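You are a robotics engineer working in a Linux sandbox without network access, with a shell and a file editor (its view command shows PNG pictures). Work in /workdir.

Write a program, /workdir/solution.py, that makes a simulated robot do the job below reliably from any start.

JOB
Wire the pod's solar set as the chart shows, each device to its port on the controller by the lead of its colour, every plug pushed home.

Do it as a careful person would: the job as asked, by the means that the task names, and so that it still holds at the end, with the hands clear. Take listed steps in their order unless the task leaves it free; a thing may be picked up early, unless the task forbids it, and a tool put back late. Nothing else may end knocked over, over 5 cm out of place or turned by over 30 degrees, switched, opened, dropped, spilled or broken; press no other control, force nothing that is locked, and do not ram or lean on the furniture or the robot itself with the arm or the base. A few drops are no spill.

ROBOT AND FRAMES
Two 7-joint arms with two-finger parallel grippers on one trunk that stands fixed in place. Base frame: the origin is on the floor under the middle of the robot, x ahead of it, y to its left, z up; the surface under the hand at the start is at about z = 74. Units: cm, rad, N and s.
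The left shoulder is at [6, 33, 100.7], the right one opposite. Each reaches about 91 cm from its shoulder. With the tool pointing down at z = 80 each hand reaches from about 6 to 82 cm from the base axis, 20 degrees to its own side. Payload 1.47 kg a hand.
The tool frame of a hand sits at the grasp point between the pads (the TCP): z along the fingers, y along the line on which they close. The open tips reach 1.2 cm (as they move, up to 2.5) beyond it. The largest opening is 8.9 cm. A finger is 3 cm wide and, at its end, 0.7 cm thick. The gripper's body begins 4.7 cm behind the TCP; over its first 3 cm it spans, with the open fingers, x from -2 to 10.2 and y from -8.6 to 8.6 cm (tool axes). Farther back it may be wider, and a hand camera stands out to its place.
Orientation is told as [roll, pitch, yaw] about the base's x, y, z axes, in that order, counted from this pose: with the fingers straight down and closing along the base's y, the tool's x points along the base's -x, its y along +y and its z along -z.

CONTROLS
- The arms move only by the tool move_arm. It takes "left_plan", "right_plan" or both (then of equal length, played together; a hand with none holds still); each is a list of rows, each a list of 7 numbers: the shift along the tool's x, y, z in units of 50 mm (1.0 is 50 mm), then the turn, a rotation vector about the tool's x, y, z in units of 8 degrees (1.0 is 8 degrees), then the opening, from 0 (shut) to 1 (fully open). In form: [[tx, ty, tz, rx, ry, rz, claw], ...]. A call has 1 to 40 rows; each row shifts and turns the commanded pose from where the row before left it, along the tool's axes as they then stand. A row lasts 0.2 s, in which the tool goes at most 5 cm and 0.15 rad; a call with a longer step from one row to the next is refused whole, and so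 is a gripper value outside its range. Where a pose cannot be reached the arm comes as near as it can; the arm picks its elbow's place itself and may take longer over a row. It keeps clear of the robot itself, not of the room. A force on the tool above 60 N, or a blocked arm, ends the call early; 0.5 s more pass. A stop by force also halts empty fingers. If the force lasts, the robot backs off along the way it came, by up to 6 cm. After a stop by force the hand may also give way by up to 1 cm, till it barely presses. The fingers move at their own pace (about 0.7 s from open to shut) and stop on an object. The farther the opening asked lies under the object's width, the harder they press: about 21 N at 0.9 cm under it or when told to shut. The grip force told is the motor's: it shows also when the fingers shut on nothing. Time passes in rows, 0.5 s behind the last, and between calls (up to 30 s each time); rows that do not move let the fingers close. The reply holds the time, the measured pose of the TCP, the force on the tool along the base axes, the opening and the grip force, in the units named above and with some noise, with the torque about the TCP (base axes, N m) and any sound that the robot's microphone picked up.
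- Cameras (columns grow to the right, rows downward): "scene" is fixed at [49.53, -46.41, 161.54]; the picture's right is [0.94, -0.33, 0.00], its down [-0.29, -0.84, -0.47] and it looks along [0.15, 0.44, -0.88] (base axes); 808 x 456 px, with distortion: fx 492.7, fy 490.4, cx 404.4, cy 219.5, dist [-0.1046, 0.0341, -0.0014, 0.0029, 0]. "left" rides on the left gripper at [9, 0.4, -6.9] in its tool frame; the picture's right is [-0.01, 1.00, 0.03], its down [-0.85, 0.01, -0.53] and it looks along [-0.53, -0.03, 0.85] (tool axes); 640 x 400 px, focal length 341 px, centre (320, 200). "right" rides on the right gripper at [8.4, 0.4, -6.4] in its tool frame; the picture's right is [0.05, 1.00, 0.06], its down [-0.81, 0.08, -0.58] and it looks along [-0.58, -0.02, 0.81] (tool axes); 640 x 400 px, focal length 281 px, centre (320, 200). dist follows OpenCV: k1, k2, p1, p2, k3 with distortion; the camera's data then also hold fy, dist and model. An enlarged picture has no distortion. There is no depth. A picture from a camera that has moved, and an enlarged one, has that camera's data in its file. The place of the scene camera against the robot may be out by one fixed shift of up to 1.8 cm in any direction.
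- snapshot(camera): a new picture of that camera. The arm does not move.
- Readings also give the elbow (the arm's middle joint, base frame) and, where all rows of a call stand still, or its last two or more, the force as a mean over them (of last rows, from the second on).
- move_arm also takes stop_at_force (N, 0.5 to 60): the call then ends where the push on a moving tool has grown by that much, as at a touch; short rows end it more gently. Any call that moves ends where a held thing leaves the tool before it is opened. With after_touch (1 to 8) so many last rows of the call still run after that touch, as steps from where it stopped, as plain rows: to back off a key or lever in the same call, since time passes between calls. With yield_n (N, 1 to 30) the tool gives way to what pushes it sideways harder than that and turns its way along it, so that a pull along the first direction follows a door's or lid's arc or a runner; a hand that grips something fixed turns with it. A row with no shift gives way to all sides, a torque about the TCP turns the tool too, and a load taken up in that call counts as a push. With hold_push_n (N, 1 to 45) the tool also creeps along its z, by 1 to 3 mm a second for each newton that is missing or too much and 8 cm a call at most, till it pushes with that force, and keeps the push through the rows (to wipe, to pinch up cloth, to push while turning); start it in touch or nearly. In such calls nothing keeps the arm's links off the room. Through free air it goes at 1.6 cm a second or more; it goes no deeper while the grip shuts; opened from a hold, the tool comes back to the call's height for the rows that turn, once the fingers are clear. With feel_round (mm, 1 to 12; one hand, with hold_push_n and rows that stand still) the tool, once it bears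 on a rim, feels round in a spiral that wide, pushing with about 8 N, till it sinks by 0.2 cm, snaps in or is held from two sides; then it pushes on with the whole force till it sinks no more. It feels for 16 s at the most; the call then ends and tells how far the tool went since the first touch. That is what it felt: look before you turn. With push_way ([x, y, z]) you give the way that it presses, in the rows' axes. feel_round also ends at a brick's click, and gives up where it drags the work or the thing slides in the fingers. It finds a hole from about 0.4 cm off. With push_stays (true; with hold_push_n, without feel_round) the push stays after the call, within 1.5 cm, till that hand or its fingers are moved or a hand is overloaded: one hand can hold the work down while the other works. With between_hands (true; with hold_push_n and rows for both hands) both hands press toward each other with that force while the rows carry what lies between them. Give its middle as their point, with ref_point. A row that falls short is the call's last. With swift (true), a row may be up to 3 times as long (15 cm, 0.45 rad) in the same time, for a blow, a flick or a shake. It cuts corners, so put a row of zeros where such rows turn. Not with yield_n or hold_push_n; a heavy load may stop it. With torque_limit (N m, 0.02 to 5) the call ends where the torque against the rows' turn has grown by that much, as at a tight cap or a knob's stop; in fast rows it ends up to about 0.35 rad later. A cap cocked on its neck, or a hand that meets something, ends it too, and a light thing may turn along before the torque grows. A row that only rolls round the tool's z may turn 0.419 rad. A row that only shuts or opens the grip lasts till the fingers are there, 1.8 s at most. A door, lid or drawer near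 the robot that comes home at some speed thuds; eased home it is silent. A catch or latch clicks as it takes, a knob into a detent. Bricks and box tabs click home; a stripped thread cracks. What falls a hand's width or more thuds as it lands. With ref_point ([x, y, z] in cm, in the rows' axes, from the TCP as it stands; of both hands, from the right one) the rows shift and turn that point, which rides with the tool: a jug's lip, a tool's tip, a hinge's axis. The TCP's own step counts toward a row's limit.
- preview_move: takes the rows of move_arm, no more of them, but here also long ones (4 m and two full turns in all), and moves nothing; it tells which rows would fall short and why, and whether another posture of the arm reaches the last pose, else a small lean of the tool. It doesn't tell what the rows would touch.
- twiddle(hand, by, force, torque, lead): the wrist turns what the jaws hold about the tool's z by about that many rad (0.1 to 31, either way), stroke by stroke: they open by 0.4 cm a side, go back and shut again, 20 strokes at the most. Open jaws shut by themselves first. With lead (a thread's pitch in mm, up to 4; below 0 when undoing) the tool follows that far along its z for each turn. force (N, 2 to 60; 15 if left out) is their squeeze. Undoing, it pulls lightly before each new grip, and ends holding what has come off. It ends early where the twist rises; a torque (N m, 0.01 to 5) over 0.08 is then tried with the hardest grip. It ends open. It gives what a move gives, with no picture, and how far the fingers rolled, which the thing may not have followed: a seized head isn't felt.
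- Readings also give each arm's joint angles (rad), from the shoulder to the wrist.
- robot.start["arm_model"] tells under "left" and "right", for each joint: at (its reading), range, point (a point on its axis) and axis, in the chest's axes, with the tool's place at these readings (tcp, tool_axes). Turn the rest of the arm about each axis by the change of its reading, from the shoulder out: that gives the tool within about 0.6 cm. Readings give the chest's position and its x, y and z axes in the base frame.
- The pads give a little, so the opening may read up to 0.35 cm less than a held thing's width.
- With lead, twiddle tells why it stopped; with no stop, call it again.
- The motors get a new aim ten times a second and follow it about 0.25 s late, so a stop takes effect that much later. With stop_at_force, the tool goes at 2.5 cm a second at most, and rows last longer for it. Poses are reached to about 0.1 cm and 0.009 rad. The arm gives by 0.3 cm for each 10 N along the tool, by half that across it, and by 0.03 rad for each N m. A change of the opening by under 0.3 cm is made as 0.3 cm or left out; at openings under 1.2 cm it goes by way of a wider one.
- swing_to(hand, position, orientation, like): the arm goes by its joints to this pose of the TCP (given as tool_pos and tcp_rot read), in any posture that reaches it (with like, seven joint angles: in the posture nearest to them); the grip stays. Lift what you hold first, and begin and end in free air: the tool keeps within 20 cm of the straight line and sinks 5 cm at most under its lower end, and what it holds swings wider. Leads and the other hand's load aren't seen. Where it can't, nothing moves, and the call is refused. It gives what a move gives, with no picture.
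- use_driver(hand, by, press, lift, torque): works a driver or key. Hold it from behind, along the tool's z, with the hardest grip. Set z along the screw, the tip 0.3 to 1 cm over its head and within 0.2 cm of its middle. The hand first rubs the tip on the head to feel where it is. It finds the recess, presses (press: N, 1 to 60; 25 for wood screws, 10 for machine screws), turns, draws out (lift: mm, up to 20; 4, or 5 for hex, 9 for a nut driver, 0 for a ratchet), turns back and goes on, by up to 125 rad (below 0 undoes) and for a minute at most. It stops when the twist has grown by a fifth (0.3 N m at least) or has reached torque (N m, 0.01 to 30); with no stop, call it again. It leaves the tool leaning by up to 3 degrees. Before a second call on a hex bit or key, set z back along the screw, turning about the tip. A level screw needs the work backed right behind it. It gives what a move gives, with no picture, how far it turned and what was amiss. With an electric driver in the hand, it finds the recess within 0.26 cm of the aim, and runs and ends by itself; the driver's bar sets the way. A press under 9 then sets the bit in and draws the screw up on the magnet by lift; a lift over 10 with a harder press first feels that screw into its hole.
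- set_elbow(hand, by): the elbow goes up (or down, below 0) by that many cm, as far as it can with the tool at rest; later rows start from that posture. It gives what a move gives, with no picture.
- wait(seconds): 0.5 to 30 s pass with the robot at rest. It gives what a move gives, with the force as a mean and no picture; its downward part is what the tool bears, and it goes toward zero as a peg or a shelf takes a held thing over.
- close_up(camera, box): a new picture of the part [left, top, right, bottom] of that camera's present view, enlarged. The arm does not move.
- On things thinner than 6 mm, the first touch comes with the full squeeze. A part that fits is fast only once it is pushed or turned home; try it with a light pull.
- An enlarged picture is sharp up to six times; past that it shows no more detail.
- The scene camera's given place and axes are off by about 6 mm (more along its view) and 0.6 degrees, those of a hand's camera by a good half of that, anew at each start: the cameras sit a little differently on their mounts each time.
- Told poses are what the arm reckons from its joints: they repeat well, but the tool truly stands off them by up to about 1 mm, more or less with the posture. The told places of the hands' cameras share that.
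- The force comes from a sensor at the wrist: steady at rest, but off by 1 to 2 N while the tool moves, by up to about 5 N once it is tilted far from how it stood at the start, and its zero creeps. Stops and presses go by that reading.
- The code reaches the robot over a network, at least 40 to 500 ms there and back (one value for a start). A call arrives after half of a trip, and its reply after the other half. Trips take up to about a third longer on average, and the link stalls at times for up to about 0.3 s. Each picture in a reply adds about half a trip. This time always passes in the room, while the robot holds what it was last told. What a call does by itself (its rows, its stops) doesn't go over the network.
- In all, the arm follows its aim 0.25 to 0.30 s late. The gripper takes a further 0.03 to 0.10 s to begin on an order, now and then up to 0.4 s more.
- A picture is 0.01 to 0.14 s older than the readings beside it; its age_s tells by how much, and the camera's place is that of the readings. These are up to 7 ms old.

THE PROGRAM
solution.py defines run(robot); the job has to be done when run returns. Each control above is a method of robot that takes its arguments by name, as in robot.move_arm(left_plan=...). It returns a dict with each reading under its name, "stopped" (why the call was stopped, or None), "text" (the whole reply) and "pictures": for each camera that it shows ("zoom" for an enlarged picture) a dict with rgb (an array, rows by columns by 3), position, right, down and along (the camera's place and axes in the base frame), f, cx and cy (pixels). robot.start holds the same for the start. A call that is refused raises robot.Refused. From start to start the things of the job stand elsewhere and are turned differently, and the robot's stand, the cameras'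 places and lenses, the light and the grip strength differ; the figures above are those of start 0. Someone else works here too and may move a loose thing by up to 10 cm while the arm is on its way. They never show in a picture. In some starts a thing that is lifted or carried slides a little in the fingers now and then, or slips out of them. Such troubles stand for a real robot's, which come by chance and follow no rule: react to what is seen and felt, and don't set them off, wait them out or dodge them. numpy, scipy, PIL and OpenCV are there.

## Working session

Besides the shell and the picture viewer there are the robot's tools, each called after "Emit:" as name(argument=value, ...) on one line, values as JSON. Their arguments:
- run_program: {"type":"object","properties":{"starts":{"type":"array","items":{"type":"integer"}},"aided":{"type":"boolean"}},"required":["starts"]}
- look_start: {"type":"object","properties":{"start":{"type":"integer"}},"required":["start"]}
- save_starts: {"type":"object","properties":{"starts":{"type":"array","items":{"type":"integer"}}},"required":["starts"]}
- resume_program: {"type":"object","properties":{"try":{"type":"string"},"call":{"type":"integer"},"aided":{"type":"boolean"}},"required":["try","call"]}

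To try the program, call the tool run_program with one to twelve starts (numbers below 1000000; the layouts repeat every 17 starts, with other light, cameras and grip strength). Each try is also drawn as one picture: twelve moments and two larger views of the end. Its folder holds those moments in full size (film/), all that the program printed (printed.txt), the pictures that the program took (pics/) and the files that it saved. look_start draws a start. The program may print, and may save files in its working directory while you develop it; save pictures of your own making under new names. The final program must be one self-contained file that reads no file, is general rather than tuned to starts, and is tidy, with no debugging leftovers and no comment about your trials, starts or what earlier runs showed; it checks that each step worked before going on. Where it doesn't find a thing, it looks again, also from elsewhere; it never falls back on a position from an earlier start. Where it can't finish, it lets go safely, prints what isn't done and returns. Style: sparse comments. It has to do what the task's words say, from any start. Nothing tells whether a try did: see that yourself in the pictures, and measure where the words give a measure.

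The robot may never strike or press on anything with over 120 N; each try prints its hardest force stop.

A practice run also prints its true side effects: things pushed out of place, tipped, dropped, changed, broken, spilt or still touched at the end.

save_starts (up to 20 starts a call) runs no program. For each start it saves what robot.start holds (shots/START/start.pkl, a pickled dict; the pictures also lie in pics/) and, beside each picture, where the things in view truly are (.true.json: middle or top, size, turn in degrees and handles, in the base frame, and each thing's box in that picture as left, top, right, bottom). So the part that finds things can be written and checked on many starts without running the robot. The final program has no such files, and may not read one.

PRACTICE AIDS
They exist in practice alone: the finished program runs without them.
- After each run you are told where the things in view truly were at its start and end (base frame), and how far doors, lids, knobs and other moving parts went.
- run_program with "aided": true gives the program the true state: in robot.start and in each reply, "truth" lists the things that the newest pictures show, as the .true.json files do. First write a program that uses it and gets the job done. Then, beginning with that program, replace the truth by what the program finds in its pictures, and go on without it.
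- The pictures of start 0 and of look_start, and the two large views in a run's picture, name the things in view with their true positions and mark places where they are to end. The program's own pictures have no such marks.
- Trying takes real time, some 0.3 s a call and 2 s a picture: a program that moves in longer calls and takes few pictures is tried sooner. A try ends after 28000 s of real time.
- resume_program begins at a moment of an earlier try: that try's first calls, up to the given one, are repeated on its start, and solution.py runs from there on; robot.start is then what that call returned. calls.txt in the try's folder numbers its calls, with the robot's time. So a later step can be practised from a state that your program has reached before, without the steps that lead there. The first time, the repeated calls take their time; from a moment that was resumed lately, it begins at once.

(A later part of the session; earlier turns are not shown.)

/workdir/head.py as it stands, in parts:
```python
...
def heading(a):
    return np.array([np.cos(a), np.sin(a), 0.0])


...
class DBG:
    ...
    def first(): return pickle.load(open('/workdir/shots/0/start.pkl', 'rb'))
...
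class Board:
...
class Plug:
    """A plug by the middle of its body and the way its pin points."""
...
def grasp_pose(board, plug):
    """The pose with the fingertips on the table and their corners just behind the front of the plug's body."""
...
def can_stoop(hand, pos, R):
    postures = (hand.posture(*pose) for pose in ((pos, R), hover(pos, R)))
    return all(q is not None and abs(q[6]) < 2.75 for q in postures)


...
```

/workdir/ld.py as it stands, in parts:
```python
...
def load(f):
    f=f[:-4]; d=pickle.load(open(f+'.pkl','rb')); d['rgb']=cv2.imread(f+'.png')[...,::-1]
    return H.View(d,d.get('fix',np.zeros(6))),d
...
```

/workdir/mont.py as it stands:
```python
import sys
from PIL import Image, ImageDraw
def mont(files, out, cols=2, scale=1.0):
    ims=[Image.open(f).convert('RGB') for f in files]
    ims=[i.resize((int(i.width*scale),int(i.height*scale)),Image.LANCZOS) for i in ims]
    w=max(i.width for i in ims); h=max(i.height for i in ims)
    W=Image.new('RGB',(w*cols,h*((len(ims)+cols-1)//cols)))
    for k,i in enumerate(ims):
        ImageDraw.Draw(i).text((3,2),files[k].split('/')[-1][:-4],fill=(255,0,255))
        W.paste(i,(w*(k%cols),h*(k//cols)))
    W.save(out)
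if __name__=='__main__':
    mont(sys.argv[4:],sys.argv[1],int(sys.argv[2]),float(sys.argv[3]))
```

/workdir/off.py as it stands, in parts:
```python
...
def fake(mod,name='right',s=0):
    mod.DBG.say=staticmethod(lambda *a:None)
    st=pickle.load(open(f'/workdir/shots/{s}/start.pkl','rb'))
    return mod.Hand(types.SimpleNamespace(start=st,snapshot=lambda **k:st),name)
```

Emit:
run_program(starts=[136,139,140,141,142,143,144,145,149,150,151,152])

```text
start 136: the program ran to its end; ended at 1400 s after 870 calls; force stops 0; side effects: none; picture: runs/020_start136/film.png
truly, at the start (base frame, cm): yellow lead middle [49.5, -6.1, 74.4]; yellow plug middle [54.4, 17.1, 74.7], turned 166.0 degrees; yellow plug middle [46.0, -29.7, 74.7], turned -12.0 degrees; red lead middle [63.0, 15.1, 74.3]; red plug middle [66.8, 37.5, 74.7], turned -17.0 degrees; red plug middle [64.3, -7.9, 74.7], turned 176.0 degrees; purple lead middle [49.7, 2.3, 74.4]; purple plug middle [54.8, 25.6, 74.7], turned -17.0 degrees; purple plug middle [48.3, -21.3, 74.7], turned -174.0 degrees; blue lead middle [59.0, -10.2, 74.3]; blue plug middle [64.8, 13.0, 74.7], turned -131.0 degrees; blue plug middle [53.3, -33.4, 74.7], turned 120.0 degrees; green lead middle [58.4, 12.2, 74.3]; green plug middle [61.7, 35.9, 74.7], turned 17.0 degrees; green plug middle [55.6, -11.6, 74.7], turned -3.0 degrees; water bottle middle [41.5, -46.5, 84.0], turned -101.0 degrees
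truly, at the end (base frame, cm): yellow lead middle [74.3, 20.4, 83.1]; yellow plug middle [71.9, 36.3, 79.2], turned 34.0 degrees; yellow plug middle [69.2, 4.4, 79.2], turned -162.0 degrees; red lead middle [71.3, 11.0, 81.1]; red plug middle [70.6, 20.8, 79.2], turned 12.0 degrees; red plug middle [69.5, 8.5, 79.2], turned -147.0 degrees; purple lead middle [69.4, -12.7, 81.4]; purple plug middle [68.2, -7.8, 79.2], turned -157.0 degrees; purple plug middle [67.7, -17.1, 79.1], turned 140.0 degrees; blue lead middle [74.2, -14.4, 83.9]; blue plug middle [68.9, 0.3, 79.2], turned -29.0 degrees; blue plug middle [66.9, -26.8, 79.2], turned 159.0 degrees; green lead middle [68.8, -19.5, 82.5]; green plug middle [68.6, -3.7, 79.2], turned 9.0 degrees; green plug middle [66.2, -36.5, 79.2], turned 151.0 degrees; water bottle middle [41.5, -46.5, 84.0], turned -101.0 degrees
Setback: the plug won't lie where it can be taken
Setback: the plug won't lie where it can be taken
Setback: the plug won't lie where it can be taken
Setback: the fingers closed on nothing
Setback: the fingers closed on nothing
Setback: the fingers closed on nothing
All five leads are wired.

start 139: the program ran to its end; ended at 846 s after 536 calls; force stops 0; side effects: none; picture: runs/020_start139/film.png
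truly, at the start (base frame, cm): yellow lead middle [41.6, -10.8, 73.6]; yellow plug middle [54.7, 8.5, 73.9], turned -48.0 degrees; yellow plug middle [40.2, -31.9, 73.8], turned -134.0 degrees; red lead middle [62.9, 5.7, 73.5]; red plug middle [63.3, 29.6, 73.8], turned 1.0 degrees; red plug middle [63.5, -18.2, 74.2], turned 174.0 degrees; purple lead middle [49.6, -1.1, 73.6]; purple plug middle [51.4, 20.5, 73.8], turned -35.0 degrees; purple plug middle [46.5, -22.7, 73.8], turned 148.0 degrees; blue lead middle [62.6, -22.7, 73.5]; blue plug middle [55.5, -1.3, 73.8], turned 47.0 degrees; blue plug middle [63.1, -46.6, 73.8], turned 178.0 degrees; green lead middle [52.6, -7.3, 73.7]; green plug middle [54.4, 15.8, 73.8], turned 159.0 degrees; green plug middle [57.3, -30.5, 73.8], turned 16.0 degrees; baked bean tin middle [36.7, -50.9, 78.6], turned 50.0 degrees
truly, at the end (base frame, cm): yellow lead middle [71.3, 12.9, 82.3]; yellow plug middle [67.8, 29.0, 78.4], turned 28.0 degrees; yellow plug middle [67.5, -2.8, 78.4], turned -171.0 degrees; red lead middle [74.2, 8.6, 83.9]; red plug middle [67.5, 1.4, 78.4], turned 101.0 degrees; red plug middle [67.6, 13.5, 78.4], turned -179.0 degrees; purple lead middle [71.8, -18.8, 82.1]; purple plug middle [67.4, -15.4, 78.4], turned -82.0 degrees; purple plug middle [67.5, -24.5, 78.4], turned 162.0 degrees; blue lead middle [72.3, -23.0, 80.4]; blue plug middle [67.4, -34.2, 78.4], turned -17.0 degrees; blue plug middle [67.5, -7.0, 78.4], turned 13.0 degrees; green lead middle [68.7, -27.7, 80.6]; green plug middle [67.5, -11.2, 78.4], turned -91.0 degrees; green plug middle [67.4, -44.0, 78.4], turned -145.0 degrees; baked bean tin middle [36.7, -50.9, 78.6], turned 50.0 degrees
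All five leads are wired.

start 140: the program ran to its end; ended at 864 s after 526 calls; force stops 0; side effects: none; picture: runs/020_start140/film.png
truly, at the start (base frame, cm): yellow lead middle [52.4, -0.5, 74.4]; yellow plug middle [52.4, 23.3, 74.7], turned 176.0 degrees; yellow plug middle [47.0, -23.0, 74.7], turned -33.0 degrees; red lead middle [66.2, 14.3, 74.3]; red plug middle [64.5, 38.1, 74.7], turned 19.0 degrees; red plug middle [66.7, -9.7, 74.7], turned 176.0 degrees; purple lead middle [55.8, 14.3, 74.4]; purple plug middle [61.1, 36.3, 74.7], turned -39.0 degrees; purple plug middle [46.2, -7.2, 74.7], turned 157.0 degrees; blue lead middle [62.8, -1.4, 74.4]; blue plug middle [56.0, 20.8, 74.7], turned 32.0 degrees; blue plug middle [58.4, -22.7, 74.7], turned -59.0 degrees; green lead middle [59.9, 4.8, 74.3]; green plug middle [64.9, 28.1, 74.7], turned 171.0 degrees; green plug middle [59.4, -18.9, 74.7], turned 5.0 degrees
truly, at the end (base frame, cm): yellow lead middle [78.0, 20.6, 83.5]; yellow plug middle [75.3, 36.6, 79.3], turned 8.0 degrees; yellow plug middle [72.5, 5.0, 79.3], turned -115.0 degrees; red lead middle [76.0, 12.1, 82.4]; red plug middle [74.0, 21.1, 79.3], turned 24.0 degrees; red plug middle [72.8, 9.3, 79.3], turned -168.0 degrees; purple lead middle [71.3, -14.6, 82.7]; purple plug middle [71.4, -7.9, 79.3], turned -155.0 degrees; purple plug middle [70.6, -16.7, 79.3], turned 158.0 degrees; blue lead middle [77.3, -13.0, 84.1]; blue plug middle [72.1, 0.6, 79.3], turned 5.0 degrees; blue plug middle [69.8, -26.4, 79.3], turned 171.0 degrees; green lead middle [72.4, -19.6, 81.7]; green plug middle [71.7, -3.6, 79.3], turned 9.0 degrees; green plug middle [68.9, -36.2, 79.3], turned 160.0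 degrees; tea caddy middle [54.3, 58.6, 81.0], turned -127.0 degrees
All five leads are wired.

start 141: the program ran to its end; ended at 923 s after 548 calls; force stops 0; side effects: none; picture: runs/020_start141/film.png
truly, at the start (base frame, cm): yellow lead middle [48.6, 2.4, 74.1]; yellow plug middle [40.3, 23.8, 74.4], turned -160.0 degrees; yellow plug middle [46.3, -19.2, 74.4], turned -36.0 degrees; red lead middle [57.8, 18.5, 74.0]; red plug middle [51.6, 40.6, 74.4], turned 15.0 degrees; red plug middle [60.4, -5.1, 74.4], turned -172.0 degrees; purple lead middle [46.3, 23.5, 74.1]; purple plug middle [49.9, 46.6, 74.4], turned 7.0 degrees; purple plug middle [41.5, 0.6, 74.4], turned -176.0 degrees; blue lead middle [54.6, -5.5, 74.2]; blue plug middle [56.0, 18.0, 74.4], turned -8.0 degrees; blue plug middle [48.1, -27.2, 74.4], turned 141.0 degrees; green lead middle [57.0, 3.5, 74.0]; green plug middle [52.2, 24.4, 74.4], turned 13.0 degrees; green plug middle [59.0, -19.3, 74.4], turned -156.0 degrees; tea caddy middle [37.1, -47.4, 80.7], turned -164.0 degrees
truly, at the end (base frame, cm): yellow lead middle [70.1, 27.1, 83.9]; yellow plug middle [65.7, 43.4, 78.9], turned 4.0 degrees; yellow plug middle [65.1, 11.6, 78.9], turned -167.0 degrees; red lead middle [68.1, 19.8, 81.8]; red plug middle [65.4, 27.9, 78.9], turned 32.0 degrees; red plug middle [65.1, 15.7, 78.9], turned -143.0 degrees; purple lead middle [66.2, -10.0, 82.1]; purple plug middle [64.8, -10.1, 78.9], turned -29.0 degrees; purple plug middle [64.8, -0.9, 78.9], turned 57.0 degrees; blue lead middle [70.9, -7.6, 83.4]; blue plug middle [65.0, 7.4, 78.9], turned -44.0 degrees; blue plug middle [64.5, -19.8, 78.9], turned 155.0 degrees; green lead middle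 [68.5, -12.1, 84.3]; green plug middle [64.9, 3.2, 78.9], turned 30.0 degrees; green plug middle [64.5, -29.6, 78.9], turned 138.0 degrees; tea caddy middle [37.1, -47.4, 80.7], turned -164.0 degrees
Setback: the right hand didn't get there: stopped in row 5 (right hand): the held thing left the tool; the commanded pose is now the measured one
All five leads are wired.

start 142: the program ran to its end; ended at 1029 s after 576 calls; force stops 0; side effects: none; picture: runs/020_start142/film.png
truly, at the start (base frame, cm): yellow lead middle [47.6, -8.1, 74.4]; yellow plug middle [45.6, 15.9, 74.8], turned 31.0 degrees; yellow plug middle [49.6, -32.0, 74.8], turned 14.0 degrees; red lead middle [51.0, -4.0, 74.5]; red plug middle [62.9, 16.6, 74.8], turned 136.0 degrees; red plug middle [41.1, -25.7, 74.8], turned -24.0 degrees; purple lead middle [61.2, 8.4, 74.4]; purple plug middle [60.4, 32.1, 74.8], turned 14.0 degrees; purple plug middle [61.8, -15.5, 74.8], turned -176.0 degrees; blue lead middle [59.0, -14.8, 74.5]; blue plug middle [59.1, 9.3, 74.8], turned 179.0 degrees; blue plug middle [60.5, -38.8, 74.8], turned 3.0 degrees; green lead middle [50.3, -0.1, 74.6]; green plug middle [49.1, 23.6, 74.8], turned -166.0 degrees; green plug middle [53.1, -23.9, 74.8], turned 10.0 degrees; firewood log middle [43.1, -53.6, 86.1], turned 124.0 degrees
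truly, at the end (base frame, cm): yellow lead middle [73.1, 10.6, 85.1]; yellow plug middle [68.7, 26.6, 79.6], turned 16.0 degrees; yellow plug middle [66.8, -4.9, 79.6], turned 171.0 degrees; red lead middle [71.4, 3.1, 82.8]; red plug middle [67.7, 11.2, 79.6], turned 3.0 degrees; red plug middle [67.0, -0.5, 79.6], turned -84.0 degrees; purple lead middle [72.6, -20.5, 80.8]; purple plug middle [65.9, -18.1, 79.6], turned -17.0 degrees; purple plug middle [65.4, -26.7, 79.6], turned 161.0 degrees; blue lead middle [70.2, -25.2, 82.1]; blue plug middle [64.8, -36.4, 79.6], turned -28.0 degrees; blue plug middle [66.5, -9.3, 79.6], turned 23.0 degrees; green lead middle [70.2, -30.4, 84.1]; green plug middle [66.2, -13.7, 79.6], turned 5.0 degrees; green plug middle [64.1, -46.2, 79.6], turned 129.0 degrees; firewood log middle [43.1, -53.6, 86.1], turned 124.0 degrees
Setback: the fingers closed on nothing
All five leads are wired.

start 143: the program ran to its end; ended at 764 s after 502 calls; force stops 0; side effects: none; picture: runs/020_start143/film.png
truly, at the start (base frame, cm): yellow lead middle [47.7, -17.8, 74.1]; yellow plug middle [48.3, 5.9, 74.5], turned 7.0 degrees; yellow plug middle [42.8, -40.3, 74.5], turned -29.0 degrees; red lead middle [58.2, 8.4, 74.1]; red plug middle [57.6, 32.2, 74.5], turned 4.0 degrees; red plug middle [59.6, -15.5, 74.5], turned 5.0 degrees; purple lead middle [44.0, 6.7, 74.2]; purple plug middle [44.3, 29.9, 74.5], turned -17.0 degrees; purple plug middle [37.3, -14.7, 74.5], turned 143.0 degrees; blue lead middle [56.1, -9.8, 74.1]; blue plug middle [59.4, 13.0, 74.5], turned -18.0 degrees; blue plug middle [57.5, -32.9, 74.5], turned 156.0 degrees; green lead middle [46.8, 0.0, 74.1]; green plug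 middle [49.8, 23.8, 74.5], turned 130.0 degrees; green plug middle [43.8, -23.7, 74.5], turned -3.0 degrees; poncho box middle [36.5, 53.3, 82.8], turned 40.0 degrees
truly, at the end (base frame, cm): yellow lead middle [69.0, 17.5, 84.3]; yellow plug middle [63.8, 33.1, 79.0], turned 30.0 degrees; yellow plug middle [63.7, 1.3, 79.0], turned 178.0 degrees; red lead middle [71.7, 10.8, 83.3]; red plug middle [63.8, 17.7, 79.0], turned 14.0 degrees; red plug middle [63.7, 5.5, 79.0], turned -150.0 degrees; purple lead middle [65.6, -12.1, 82.3]; purple plug middle [63.6, -11.2, 79.0], turned -43.0 degrees; purple plug middle [63.9, -20.4, 79.0], turned 162.0 degrees; blue lead middle [70.2, -16.2, 82.9]; blue plug middle [63.7, -2.9, 79.0], turned 12.0 degrees; blue plug middle [63.8, -30.1, 79.0], turned 137.0 degrees; green lead middle [65.5, -23.0, 81.2]; green plug middle [63.7, -7.0, 79.0], turned 20.0 degrees; green plug middle [63.9, -39.9, 79.0], turned 147.0 degrees; poncho box middle [36.5, 53.3, 82.8], turned 40.0 degrees
truly, parts that move: electrical kit case lid turns from 0 (shut) to 105 (open) degrees: -0 at the start, -0 to -0 on the way, -0 at the end
All five leads are wired.

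start 144: the program ran to its end; ended at 974 s after 551 calls; force stops 0; side effects: none; picture: runs/020_start144/film.png
truly, at the start (base frame, cm): yellow lead middle [55.6, -10.8, 73.8]; yellow plug middle [56.0, 13.1, 74.2], turned -4.0 degrees; yellow plug middle [58.8, -34.3, 74.2], turned 89.0 degrees; red lead middle [63.1, 10.2, 73.8]; red plug middle [58.8, 33.7, 74.1], turned 12.0 degrees; red plug middle [67.4, -13.4, 74.1], turned -163.0 degrees; purple lead middle [44.8, 16.8, 73.8]; purple plug middle [53.0, 35.2, 74.1], turned -59.0 degrees; purple plug middle [52.2, -4.1, 74.1], turned -149.0 degrees; blue lead middle [59.1, -14.0, 73.9]; blue plug middle [56.7, 8.6, 74.2], turned 175.0 degrees; blue plug middle [69.3, -35.4, 74.2], turned 28.0 degrees; green lead middle [64.6, -3.7, 74.2]; green plug middle [57.9, 19.1, 74.1], turned -168.0 degrees; green plug middle [68.8, -26.9, 74.3], turned -32.0 degrees
truly, at the end (base frame, cm): yellow lead middle [73.2, 21.5, 84.3]; yellow plug middle [67.6, 36.9, 78.8], turned 27.0 degrees; yellow plug middle [70.2, 5.3, 78.8], turned -136.0 degrees; red lead middle [72.1, 14.9, 81.1]; red plug middle [68.9, 21.5, 78.8], turned 11.0 degrees; red plug middle [69.8, 9.6, 78.8], turned -99.0 degrees; purple lead middle [72.1, -9.7, 80.6]; purple plug middle [71.2, -7.5, 78.8], turned -61.0 degrees; purple plug middle [72.1, -16.4, 78.8], turned 161.0 degrees; blue lead middle [75.9, -14.9, 80.5]; blue plug middle [72.8, -26.1, 78.8], turned -16.0 degrees; blue plug middle [70.5, 1.1, 78.8], turned -2.0 degrees; green lead middle [73.6, -19.8, 79.9]; green plug middle [70.9, -3.2, 78.8], turned -63.0 degrees; green plug middle [73.7, -35.8, 78.8], turned 158.0 degrees
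All five leads are wired.

start 145: the program ran to its end; ended at 808 s after 504 calls; force stops 0; side effects: none; picture: runs/020_start145/film.png
truly, at the start (base frame, cm): yellow lead middle [44.1, 2.9, 73.5]; yellow plug middle [53.8, 22.4, 73.8], turned 125.0 degrees; yellow plug middle [46.0, -20.1, 73.8], turned 13.0 degrees; red lead middle [57.3, 7.2, 73.4]; red plug middle [56.7, 30.9, 73.8], turned 0.0 degrees; red plug middle [60.7, -16.4, 73.8], turned 13.0 degrees; purple lead middle [44.2, 11.0, 73.4]; purple plug middle [42.6, 34.7, 73.8], turned 6.0 degrees; purple plug middle [46.9, -12.8, 73.8], turned 7.0 degrees; blue lead middle [53.3, -17.0, 73.4]; blue plug middle [52.8, 4.9, 73.8], turned -32.0 degrees; blue plug middle [56.3, -39.4, 73.8], turned -14.0 degrees; green lead middle [58.5, -6.0, 73.5]; green plug middle [59.6, 17.7, 73.8], turned -12.0 degrees; green plug middle [60.8, -29.8, 73.8], turned -175.0 degrees
truly, at the end (base frame, cm): yellow lead middle [69.3, 22.6, 83.5]; yellow plug middle [63.6, 37.9, 78.3], turned 28.0 degrees; yellow plug middle [64.5, 6.1, 78.3], turned -174.0 degrees; red lead middle [66.4, 12.9, 82.2]; red plug middle [64.1, 22.4, 78.3], turned 24.0 degrees; red plug middle [64.3, 10.2, 78.3], turned 179.0 degrees; purple lead middle [73.0, -10.5, 79.9]; purple plug middle [64.9, -6.4, 78.3], turned -31.0 degrees; purple plug middle [65.3, -15.6, 78.3], turned 171.0 degrees; blue lead middle [71.3, -11.3, 82.2]; blue plug middle [64.6, 1.9, 78.3], turned -7.0 degrees; blue plug middle [65.6, -25.3, 78.3], turned 165.0 degrees; green lead middle [70.3, -18.3, 83.4]; green plug middle [64.8, -2.3, 78.3], turned 17.0 degrees; green plug middle [66.0, -35.1, 78.3], turned 153.0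 degrees
All five leads are wired.

start 149: the program ran to its end; ended at 874 s after 560 calls; force stops 0; side effects: none; picture: runs/020_start149/film.png
truly, at the start (base frame, cm): yellow lead middle [60.1, -14.8, 74.7]; yellow plug middle [68.5, 7.2, 75.0], turned -22.0 degrees; yellow plug middle [59.7, -36.9, 75.0], turned -151.0 degrees; red lead middle [66.4, -6.5, 74.6]; red plug middle [67.2, 17.4, 75.0], turned 7.0 degrees; red plug middle [65.7, -30.5, 75.0], turned 8.0 degrees; purple lead middle [59.9, 1.5, 74.7]; purple plug middle [62.9, 24.6, 75.0], turned 175.0 degrees; purple plug middle [47.8, -16.9, 75.0], turned -60.0 degrees; blue lead middle [66.7, -28.0, 74.6]; blue plug middle [68.1, -4.1, 75.0], turned 159.0 degrees; blue plug middle [65.2, -51.9, 75.0], turned 43.0 degrees; green lead middle [56.5, -5.5, 74.6]; green plug middle [55.4, 18.2, 75.0], turned 32.0 degrees; green plug middle [52.9, -28.7, 75.0], turned -18.0 degrees; firewood log middle [47.1, -61.4, 86.3], turned 126.0 degrees
truly, at the end (base frame, cm): yellow lead middle [77.5, 10.1, 84.7]; yellow plug middle [74.0, 26.6, 79.4], turned 8.0 degrees; yellow plug middle [72.3, -5.3, 79.4], turned -156.0 degrees; red lead middle [74.2, 3.7, 80.1]; red plug middle [73.3, 11.1, 79.4], turned 3.0 degrees; red plug middle [72.5, -1.2, 79.4], turned -117.0 degrees; purple lead middle [78.9, -21.1, 80.4]; purple plug middle [71.7, -17.5, 79.4], turned -18.0 degrees; purple plug middle [71.5, -26.8, 79.4], turned 164.0 degrees; blue lead middle [77.4, -23.8, 82.1]; blue plug middle [72.1, -9.3, 79.4], turned -82.0 degrees; blue plug middle [70.9, -36.5, 79.4], turned 163.0 degrees; green lead middle [72.1, -29.8, 83.2]; green plug middle [72.0, -13.4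, 79.4], turned -35.0 degrees; green plug middle [70.6, -46.4, 79.4], turned 151.0 degrees; firewood log middle [47.1, -61.4, 86.3], turned 126.0 degrees
All five leads are wired.

start 150: the program ran to its end; ended at 833 s after 504 calls; force stops 0; side effects: none; picture: runs/020_start150/film.png
truly, at the start (base frame, cm): yellow lead middle [50.3, 5.6, 74.8]; yellow plug middle [42.7, 28.1, 75.0], turned -157.0 degrees; yellow plug middle [48.8, -16.5, 75.0], turned -47.0 degrees; red lead middle [64.2, 17.7, 74.7]; red plug middle [62.8, 41.7, 75.0], turned 13.0 degrees; red plug middle [65.6, -6.3, 75.0], turned 25.0 degrees; purple lead middle [54.0, 16.2, 75.1]; purple plug middle [60.3, 37.4, 75.0], turned -162.0 degrees; purple plug middle [46.1, -5.4, 75.0], turned -19.0 degrees; blue lead middle [62.2, -0.7, 74.8]; blue plug middle [65.7, 22.8, 75.0], turned -5.0 degrees; blue plug middle [56.0, -23.4, 75.0], turned 176.0 degrees; green lead middle [59.2, -8.6, 74.8]; green plug middle [58.5, 13.4, 75.0], turned -33.0 degrees; green plug middle [67.1, -30.8, 75.0], turned -170.0 degrees
truly, at the end (base frame, cm): yellow lead middle [75.1, 24.1, 85.0]; yellow plug middle [69.5, 39.0, 79.7], turned 17.0 degrees; yellow plug middle [70.4, 7.3, 79.7], turned -151.0 degrees; red lead middle [72.3, 13.8, 83.1]; red plug middle [70.0, 23.5, 79.7], turned 3.0 degrees; red plug middle [70.2, 11.7, 79.7], turned -152.0 degrees; purple lead middle [78.5, -8.9, 82.7]; purple plug middle [70.8, -5.6, 79.7], turned 177.0 degrees; purple plug middle [71.1, -14.5, 79.7], turned -76.0 degrees; blue lead middle [77.3, -11.1, 84.3]; blue plug middle [70.5, 3.0, 79.7], turned -7.0 degrees; blue plug middle [71.3, -24.2, 79.7], turned 142.0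 degrees; green lead middle [72.4, -18.9, 83.0]; green plug middle [71.7, -34.0, 79.7], turned -28.0 degrees; green plug middle [70.6, -1.3, 79.7], turned 96.0 degrees; water bottle middle [54.6, 58.3, 84.3], turned 60.0 degrees
All five leads are wired.

start 151: the program ran to its end; ended at 742 s after 474 calls; force stops 0; side effects: none; picture: runs/020_start151/film.png
truly, at the start (base frame, cm): yellow lead middle [53.9, -17.1, 75.0]; yellow plug middle [52.0, 6.5, 75.3], turned -2.0 degrees; yellow plug middle [61.0, -39.7, 75.3], turned -158.0 degrees; red lead middle [59.0, -0.9, 75.0]; red plug middle [54.5, 22.4, 75.3], turned -165.0 degrees; red plug middle [61.3, -24.7, 75.3], turned 166.0 degrees; purple lead middle [41.8, -10.1, 75.0]; purple plug middle [48.3, 11.6, 75.3], turned -10.0 degrees; purple plug middle [46.4, -32.3, 75.3], turned 114.0 degrees; blue lead middle [51.4, -18.5, 75.0]; blue plug middle [49.2, 5.3, 75.3], turned 161.0 degrees; blue plug middle [53.6, -42.4, 75.3], turned 65.0 degrees; green lead middle [51.1, -15.8, 75.2]; green plug middle [55.1, 7.6, 75.3], turned -17.0 degrees; green plug middle [47.4, -39.3, 75.3], turned 162.0 degrees; poncho box middle [49.1, 43.2, 83.7], turned -170.0 degrees
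truly, at the end (base frame, cm): yellow lead middle [74.5, 6.3, 85.1]; yellow plug middle [70.3, 22.6, 79.8], turned 12.0 degrees; yellow plug middle [68.4, -9.3, 79.8], turned -156.0 degrees; red lead middle [72.5, -0.7, 83.2]; red plug middle [69.4, 7.1, 79.8], turned 3.0 degrees; red plug middle [68.5, -5.2, 79.8], turned -81.0 degrees; purple lead middle [69.7, -22.9, 83.7]; purple plug middle [67.6, -21.5, 79.8], turned -28.0 degrees; purple plug middle [67.3, -30.8, 79.8], turned 158.0 degrees; blue lead middle [73.6, -27.3, 83.0]; blue plug middle [68.1, -13.4, 79.8], turned -16.0 degrees; blue plug middle [66.6, -40.5, 79.8], turned 149.0 degrees; green lead middle [69.1, -33.8, 82.4]; green plug middle [67.9, -17.5, 79.8], turned -3.0 degrees; green plug middle [66.1, -50.3, 79.8], turned 142.0 degrees; poncho box middle [49.1, 43.2, 83.7], turned -170.0 degrees
truly, parts that move: electrical kit case lid turns from 0 (shut) to 105 (open) degrees: -0 at the start, -0 to -0 on the way, -0 at the end
All five leads are wired.

start 152: the program ran to its end; ended at 1233 s after 786 calls; force stops 0; side effects: none; picture: runs/020_start152/film.png
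truly, at the start (base frame, cm): yellow lead middle [43.7, 1.7, 75.1]; yellow plug middle [41.2, 25.6, 75.5], turned 30.0 degrees; yellow plug middle [46.2, -22.1, 75.5], turned 16.0 degrees; red lead middle [55.1, 18.4, 75.1]; red plug middle [58.1, 39.8, 75.5], turned -39.0 degrees; red plug middle [57.5, -4.6, 75.5], turned -5.0 degrees; purple lead middle [48.6, 21.6, 75.1]; purple plug middle [50.1, 45.5, 75.5], turned 175.0 degrees; purple plug middle [47.2, -2.3, 75.5], turned -2.0 degrees; blue lead middle [53.8, -9.4, 75.1]; blue plug middle [55.3, 13.8, 75.5], turned -11.0 degrees; blue plug middle [53.3, -31.6, 75.5], turned -48.0 degrees; green lead middle [47.4, 9.7, 75.5]; green plug middle [43.9, 32.7, 75.5], turned 25.0 degrees; green plug middle [46.6, -13.8, 75.5], turned -164.0 degrees
truly, at the end (base frame, cm): yellow lead middle [69.2, 22.4, 85.1]; yellow plug middle [63.7, 37.9, 80.1], turned 39.0 degrees; yellow plug middle [64.2, 6.1, 80.1], turned -171.0 degrees; red lead middle [66.7, 13.0, 83.4]; red plug middle [64.0, 22.4, 80.1], turned -10.0 degrees; red plug middle [64.1, 10.3, 80.0], turned -134.0 degrees; purple lead middle [63.2, -7.6, 81.0]; purple plug middle [64.8, -15.6, 80.0], turned -180.0 degrees; purple plug middle [64.4, -6.3, 80.1], turned -40.0 degrees; blue lead middle [71.0, -11.4, 84.3]; blue plug middle [64.3, 1.9, 80.0], turned -10.0 degrees; blue plug middle [64.9, -25.3, 80.1], turned 169.0 degrees; green lead middle [64.1, -18.3, 81.0]; green plug middle [65.2, -35.1, 80.1], turned 47.0 degrees; green plug middle [64.4, -2.3, 80.1], turned 33.0 degrees
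truly, parts that move: electrical kit case lid turns from 0 (shut) to 105 (open) degrees: -0 at the start, -0 to -0 on the way, -0 at the end
Setback: the plug wouldn't go in
Setback: the plug wouldn't go in
Setback: the plug wouldn't go in
Setback: the plug wouldn't go in
Setback: something lies under the fingers
All five leads are wired.
```

```bash
cd /workdir && ./st 020 | cut -c1-100; K="LAND|DONE|SETBACK|ANEW|PLAN|CLOSE|TUG|PINCH" ./sm 020_start136 0 900 | awk '/DONE/{n++} {print}' | cut -c1-100 | sed -n 1,400p | grep -n "" | sed -n '/yellow/,$p' | head -90 | cut -d: -f2-
```

```text
start136 snap 11 pop 1 other[pop ] tug 23 sweep 0 contacts 11 rock 0 doubt 0 left 0 | 1.00/-0.03 0.8
start139 snap 10 pop 0 other[] tug 4 sweep 1 contacts 10 rock 0 doubt 0 left 0 | 1.00/-0.02 0.81/-0.
start140 snap 10 pop 0 other[] tug 3 sweep 0 contacts 10 rock 0 doubt 0 left 0 | 1.00/0.01 0.87/-0.0
start141 snap 10 pop 0 other[] tug 2 sweep 0 contacts 10 rock 0 doubt 0 left 2 | 1.00/-0.03 1.00/-0.
start142 snap 10 pop 0 other[] tug 6 sweep 0 contacts 12 rock 0 doubt 0 left 0 | 1.00/0.00 1.00/-0.0
start143 snap 10 pop 0 other[] tug 2 sweep 0 contacts 10 rock 0 doubt 0 left 0 | 1.00/0.02 0.84/-0.0
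start144 snap 10 pop 0 other[] tug 3 sweep 1 contacts 10 rock 0 doubt 0 left 0 | 1.00/-0.01 0.88/-0.
start145 snap 10 pop 0 other[] tug 2 sweep 0 contacts 10 rock 0 doubt 0 left 0 | 1.00/-0.03 1.00/-0.
start149 snap 10 pop 0 other[] tug 4 sweep 0 contacts 10 rock 0 doubt 0 left 0 | 1.00/0.01 0.93/0.01
start150 snap 10 pop 0 other[] tug 1 sweep 0 contacts 10 rock 0 doubt 0 left 0 | 1.00/0.14 0.93/0.15
start151 snap 10 pop 0 other[] tug 0 sweep 0 contacts 10 rock 0 doubt 0 left 0 | 1.00/-0.02 0.82/-0.
start152 snap 10 pop 0 other[] tug 7 sweep 0 contacts 24 rock 0 doubt 0 left 0 | 1.00/0.06 0.81/0.03
[136] CLOSE yellow [54.35 17.13 74.67] [0.24 0.97 0.01] 1.00 front 15.8
[136] PLAN left 5 crowded 0
[136] TUG [0. 0. 2.17] 1.9 roll 0.00 [-4.41 3.99 0.01]
[138] PINCH [0.01 -0.07 0.04] [-0. 0. -0.]
[147] CLOSE yellow [49.75 21.2 74.72] [0.19 0.98 -0.03] 1.00 front 20.7
[147] PLAN left 5 crowded 0
[147] TUG [0. 0. 2.11] 1.9 roll 0.00 [-0.36 2.47 -0.05]
[149] PINCH [0.02 -0.06 -0.02] [-0. 0. -0.]
[158] CLOSE yellow [49.23 23.82 74.71] [0.16 0.99 -0.02] 0.99 front 21.4
[158] PLAN left 5 0
[162] LAND [54.11 3.99 74.68]
[190] DONE yellow 5
[200] CLOSE yellow [54.59 3.18 74.65] [-0.53 -0.85 0. ] 0.94 front 14.5
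[200] PLAN left 1 0
[231] DONE yellow 1
[242] CLOSE green [55.54 -11.67 74.61] [-0.13 -0.99 -0.02] 0.94 front 12.3
[242] PLAN right 9 0
[246] LAND [49.5 -3.67 74.68]
[273] DONE green 9
[283] CLOSE green [47.43 -3.27 74.59] [-0.72 0.7 0. ] 0.98 front 21.1
[283] PLAN right 3 0
[315] DONE green 3
[326] CLOSE red [66.86 37.7 74.6 ] [0.33 0.95 0.01] 0.98 front 4.9
[326] PLAN left 6 crowded outlying 0
[326] TUG [-0. 0.02 2.23] 1.9 roll -0.29 [-5.19 -4.46 0.07]
[328] PINCH [0. -0.06 0.2 ] [-0.38 0.03 -0. ]
[337] CLOSE red [61.57 33.38 74.57] [0.43 0.9 0.01] 1.00 front 9.9
[337] PLAN left 6 0
[341] LAND [48.99 -6.89 74.68]
[371] DONE red 6
[381] CLOSE red [49.23 -5.26 74.58] [-0.83 -0.56 0. ] 0.98 front 19.1
[381] PLAN left 0 0
[413] DONE red 0
[424] CLOSE purple [60.04 24.1 74.6 ] [0.63 0.78 0. ] 0.98 front 10.7
[424] PLAN left 7 unchosen 0
[424] TUG [0. 0. 2.24] 1.9 roll 0.00 [1.34 -16.92 0.08]
[426] PINCH [-0.01 0.03 0.05] [-0. 0. -0.]
[435] CLOSE purple [61.78 6.95 74.58] [0.93 0.38 -0. ] 0.98 front 7.6
[437] CLOSE purple [61.81 6.89 74.63] [0.93 0.38 -0. ] 0.97 front 7.6
[437] PLAN left 7 unchosen 0
[437] TUG [0. 0. 2.2] 1.9 roll 0.00 [-0.64 -2.45 0.04]
[439] PINCH [-0. -0.03 0.02] [-0. 0. -0.]
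[451] CLOSE purple [61.7 4.34 74.61] [0.9 0.43 0. ] 0.98 front 7.5
[453] CLOSE purple [61.74 4.33 74.62] [0.9 0.43 0.01] 0.98 front 7.4
[453] PLAN right 7 0
[453] TUG [0. 0. 2.22] 1.9 roll 0.00 [-0.38 2.6 0.06]
[456] PINCH [-0.02 0.04 0.02] [-0. 0. -0.]
[465] CLOSE purple [61.81 6.74 74.6 ] [0.81 0.58 0.01] 0.98 front 7.5
[467] CLOSE purple [61.71 6.68 74.57] [0.81 0.58 0. ] 0.94 front 7.6
[467] PLAN right 7 0
[467] TUG [0. 0. 2.27] 1.9 roll 0.00 [-0.17 2.5 0.11]
[469] PINCH [0.03 0.04 0.05] [-0. 0. -0.]
[476] SETBACK the plug won't lie where it can be taken
[486] CLOSE purple [62.01 9.13 74.61] [0.7 0.72 -0. ] 0.99 front 7.5
[486] PLAN left 7 unchosen 1
[486] TUG [-1. 0. 2.23] 1.9 roll 0.00 [-0.89 -5.19 0.07]
[488] PINCH [-0.02 -0.04 0.03] [-0. 0. -0.]
[497] CLOSE purple [61.66 3.68 74.59] [0.93 0.37 0. ] 0.97 front 7.4
[499] CLOSE purple [61.67 3.64 74.62] [0.93 0.37 0. ] 0.97 front 7.4
[499] PLAN left 7 unchosen 1
[499] TUG [-1. 0. 2.21] 1.9 roll 0.00 [-0.76 -2.44 0.05]
[501] PINCH [-0.01 0.02 -0.02] [-0. 0. -0.]
[513] CLOSE purple [61.56 0.8 74.61] [0.91 0.42 0.01] 0.99 front 7.3
[515] CLOSE purple [61.43 0.69 74.66] [0.91 0.42 0.02] 0.73 front 7.4
[515] PLAN right 7 1
[515] TUG [1. -0. 2.18] 1.9 roll 0.00 [-0.76 -2.48 0.02]
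[517] PINCH [0.01 0.01 0.04] [-0. 0. -0.]
[526] CLOSE purple [61.29 -2.22 74.6 ] [0.89 0.45 0.01] 0.98 front 7.4
[528] CLOSE purple [61.16 -2.31 74.61] [0.89 0.45 0.02] 0.82 front 7.5
[528] PLAN right 7 1
[528] TUG [1. -0. 2.23] 1.9 roll 0.00 [-0.33 2.51 0.07]
[530] PINCH [-0.01 0. -0.04] [-0. 0. -0.]
[537] SETBACK the plug won't lie where it can be taken
[546] CLOSE purple [52.44 31.2 74.59] [0.28 0.96 -0. ] 1.00 front 18.8
[546] PLAN left 4 2
[546] TUG [1. -0. 2.24] 1.9 roll 0.00 [1.93 1.61 0.08]
[548] PINCH [-0.02 -0.03 0.06] [-0. 0. -0.]
[557] CLOSE purple [54.41 32.82 74.61] [0.38 0.93 0.01] 1.00 front 17.0
[557] PLAN left 4 2
[561] LAND [56.87 26.34 74.68]
[592] DONE purple 4
[602] CLOSE purple [56.47 23.19 74.71] [-0.11 0.99 0.07] 0.99 front 14.2
[602] PLAN left 7 unchosen 0
[602] TUG [0. 0. 2.12] 1.9 roll 0.00 [-2.56 -15.43 -0.04]
[604] PINCH [0. -0.04 0.06] [-0. 0. -0.]
[616] CLOSE purple [53.56 8.59 74.71] [0.48 0.88 0.06] 0.98 front 15.9
[618] CLOSE purple [53.57 8.55 74.7 ] [0.48 0.88 0.06] 0.98 front 15.9
[618] PLAN right 7 0
[618] TUG [0. 0. 2.13] 1.9 roll 0.00 [0.59 2.46 -0.03]
[621] PINCH [0.03 -0.03 -0.03] [-0. 0. -0.]
```

```bash
cd /workdir; K="LAND|DONE|SETBACK|ANEW|PLAN|CLOSE|TUG" ./sm 020_start136 619 900 | cut -c1-100; d=runs/020_start136; python3 mont.py v/a.png 3 0.64 $(ls $d/*scene*png | awk -F/ '{n=substr($3,2,4)+0; if(n>400) print}' | head -9)
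```

```text
[633] CLOSE purple [54.08 11.08 74.7 ] [0.47 0.88 0.06] 0.98 front 15.6
[633] PLAN left 7 unchosen 0
[633] TUG [0. 0. 2.14] 1.9 roll 0.00 [0.33 -3.35 -0.02]
[644] CLOSE purple [54.08 8.26 74.67] [0.53 0.85 0.04] 0.99 front 15.4
[644] PLAN left 7 unchosen 0
[644] TUG [0. 0. 2.16] 1.9 roll 0.00 [0.93 -2.33 0. ]
[653] SETBACK the plug won't lie where it can be taken
[662] CLOSE purple [53.71 7.71 74.66] [0.52 0.85 0.04] 0.98 front 15.7
[662] PLAN left 7 unchosen 1
[662] TUG [-1. 0. 2.18] 1.9 roll 0.00 [2.69 -0.14 0.02]
[673] CLOSE purple [55.76 8.81 74.67] [0.64 0.77 0.04] 0.98 front 13.7
[673] PLAN left 7 unchosen 1
[673] TUG [-1. -0. 2.16] 1.9 roll 0.00 [2.14 -1.35 0. ]
[677] SETBACK the fingers closed on nothing
[688] CLOSE purple [54.66 10.14 74.69] [0.53 0.85 0.05] 0.99 front 14.9
[688] PLAN left 7 unchosen 2
[688] TUG [1. -0. 2.15] 1.9 roll 0.00 [1.98 -2.58 -0.01]
[699] CLOSE purple [56.4 7.95 74.68] [0.69 0.72 0.03] 0.98 front 13.0
[699] PLAN left 7 unchosen 2
[699] TUG [1. -0. 2.16] 1.9 roll 0.00 [2.49 -0.57 0. ]
[710] CLOSE purple [58.13 9.19 74.65] [0.77 0.64 0.04] 0.98 front 11.4
[710] PLAN left 7 unchosen 2
[710] TUG [1. 0. 2.18] 1.9 roll 0.00 [1.76 -1.89 0.02]
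[714] SETBACK the fingers closed on nothing
[725] CLOSE purple [57.22 10.74 74.7 ] [0.68 0.73 0.07] 0.98 front 12.4
[725] PLAN left 7 unchosen 3
[725] TUG [-1.8 -0. 2.14] 1.9 roll 0.00 [2.17 -3.4 -0.02]
[736] CLOSE purple [58.79 9.18 74.65] [0.8 0.6 0.05] 0.97 front 10.7
[736] PLAN left 7 unchosen 3
[736] TUG [-1.8 0. 2.19] 1.9 roll 0.00 [1.59 -1.93 0.03]
[740] SETBACK the fingers closed on nothing
[753] ANEW
[756] LAND [49.01 6.15 74.68]
[784] DONE purple 4
[814] CLOSE purple [50.3 0.7 74.63] [0.26 0.97 0.01] 0.99 front 18.5
[814] PLAN right 7 0
[845] DONE purple 7
```

View /workdir/v/a.png

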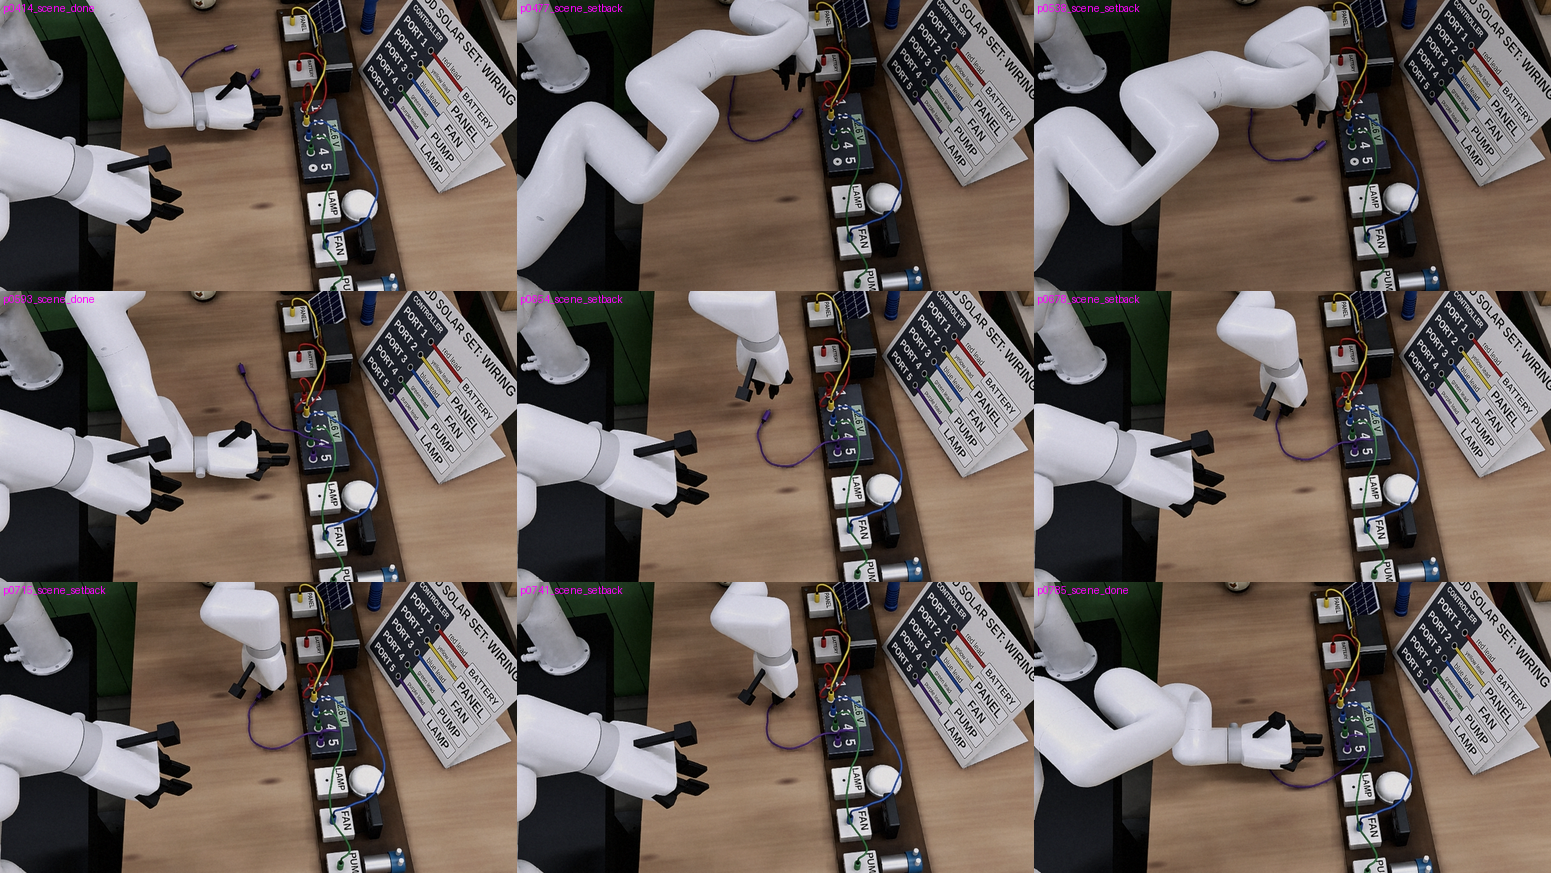

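```bash
cd /workdir && python3 - <<'E'
import glob,re
for f in sorted(glob.glob('runs/01[569]_*/log.txt')+glob.glob('runs/020_*/log.txt')):
    seq=[];first=None;n=0
    for l in open(f):
        if 'CLOSE' in l: c=re.sub(r' +',' ',l.split('CLOSE')[1].strip())
        if 'PLAN' in l:
            p=l.split(); seq.append(p[2][0]+p[3]+('u' if 'unchosen' in l else '')+('c' if 'crowded' in l else '')+('o' if 'outl' in l else ''))
            if 'unchosen' in l and not first: first=c
        if 'DONE' in l:
            if first: print(f[5:-8],'2nd' if n%2 else '1st',first[:50],' '.join(seq))
            seq=[];first=None;n+=1
E
cat > t_reach.py <<'E'
import head,off,pickle,numpy as np
from head import *
h=off.fake(head,'right'); b=Board(pickle.load(open('runs/020_start136/sockets.pkl','rb')))
print('bearing -180..165 step 15')
for x in (45,53,62):
    for y in (-45,-30,-15,0,8,16,24,32):
        print(x,'%3d'%y,''.join('x.'[can_stoop(h,*grasp_pose(b,Plug('red',np.array([x,y,b.table+.65]),heading(np.radians(a)))))] for a in range(-180,180,15)))
E
python3 t_reach.py
```

```text
015_start34 1st purple [59.36 19.7 74.67] [0.67 0.74 0.03] 0.98 fr l7u l7u r7
015_start36 2nd red [52.86 -9.74 74.89] [ 0.85 -0.52 -0.06] 0.57 f l6 r6u l6 l6 r7
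015_start37 1st red [ 52.33 -27.25 73.66] [-0.35 -0.94 0.04] 1.00  r6u l6
015_start38 2nd green [65.05 0.75 74.44] [-0.33 0.94 0.04] 0.69 fr l3uc r3
015_start47 2nd yellow [ 50.81 -28.94 74.95] [-0.74 -0.68 -0.05] 0 r5uc l5
016_start108 1st blue [55.22 14.41 74.83] [-0. 1. -0.02] 1.00 front r8c l8u r8
019_start119 2nd yellow [ 50.12 -19.22 74.78] [-0.83 -0.56 -0.03] 0 r5uc l5
019_start125 1st blue [55.28 14.55 74.77] [ 0. 1. -0.] 1.00 front 1 r8c l8u r8
020_start136 1st purple [60.04 24.1 74.6 ] [0.63 0.78 0. ] 0.98 fro l7u l7u r7 r7 l7u l7u r7 r7 l4 l4
020_start136 2nd purple [56.47 23.19 74.71] [-0.11 0.99 0.07] 0.99  l7u r7 l7u l7u l7u l7u l7u l7u l7u l7u l7u
020_start142 1st blue [55.47 13.77 74.78] [-0. 1. -0.] 0.99 front 1 r8c l8u r8c
bearing -180..165 step 15
45 -45 .........xxxxx..........
45 -30 ..........xxxxxx........
45 -15 ............xxxxx.......
45   0 ..............xxx.......
45   8 ...............xx.......
45  16 ...............xx.......
45  24 xxxxxxxxx......xxx.....x
45  32 xxxxxxxxxxxxx..xxx.xxxxx
53 -45 ..........xxx...........
53 -30 ............xxx.........
53 -15 .............xx.........
53   0 ..............xx........
53   8 ..............xxx.......
53  16 xxxxxxxx.......xx......x
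53  24 xxxxxxxxxxx....xx...xxxx
53  32 xxxxxxxxxxxxxxxxxxxxxxxx
62 -45 ...........xx...........
62 -30 ............xx..........
62 -15 .............xx.........
62   0 xxxxx.........xx........
62   8 xxxxxxxx......xxx.....xx
62  16 xxxxxxxxxxx...xxx..xxxxx
62  24 xxxxxxxxxxxxxxxxxxxxxxxx
62  32 xxxxxxxxxxxxxxxxxxxxxxxx
```

```bash
cd /workdir && ./seg 020_start136 672 677 | cut -c1-130; ./seg 020_start136 710 714 | cut -c1-130; d=runs/020_start136; python3 mont.py v/a.png 3 0.8 $d/p067[3-6]_left*png $d/p071[0-3]_left*png $d/p073[6-9]_left*png
```

```text
[672] swing L [54.94  5.22 87.57] [-121.6  -10. ] F [0.1 0.6 1.2] w 2.41 0.0
[673] CLOSE purple [55.76  8.81 74.67] [0.64 0.77 0.04] 0.98 front 13.7
[673] PLAN left 7 unchosen   1
[673] TUG [-1.   -0.    2.16] 1.9 roll 0.00 [ 2.14 -1.35  0.  ]
[674]  L [55.07  8.09 78.21] [-129.9   -0.2] F [0.  0.2 0.8] w 1.88 0.1
[675]  L [55.38  7.84 77.81] [-130.    -0.4] F [0.3 0.6 1.3] w 1.88 0.1
[675]      > stopped in row 9 (left hand): the force on the tool changed by as much as was asked; the commanded pose now lies on t
[675] PINCH [ 0.27 -0.2   0.97] [-0.  0. -0.]
[677]  L [55.37  7.85 77.81] [-129.9   -0.4] F [0.4 0.5 0.7] w 0.0 18.0
[677] SETBACK the fingers closed on nothing
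[710] CLOSE purple [58.13  9.19 74.65] [0.77 0.64 0.04] 0.98 front 11.4
[710] PLAN left 7 unchosen   2
[710] TUG [1.   0.   2.18] 1.9 roll 0.00 [ 1.76 -1.89  0.02]
[711]  L [58.84  9.83 78.25] [-140.2    0. ] F [0.2 0.4 0.9] w 1.88 0.1
[712]  L [58.93  9.75 77.84] [-140.2    0. ] F [0.2 0.5 1. ] w 1.88 0.1
[712]      > stopped in row 8 (left hand): the force on the tool changed by as much as was asked; the commanded pose now lies on t
[712] PINCH [ 0.03 -0.08  1.  ] [-0.  0. -0.]
[714]  L [58.93  9.83 77.84] [-140.2    0. ] F [0.1 0.5 1. ] w 0.0 17.6
[714] SETBACK the fingers closed on nothing
```

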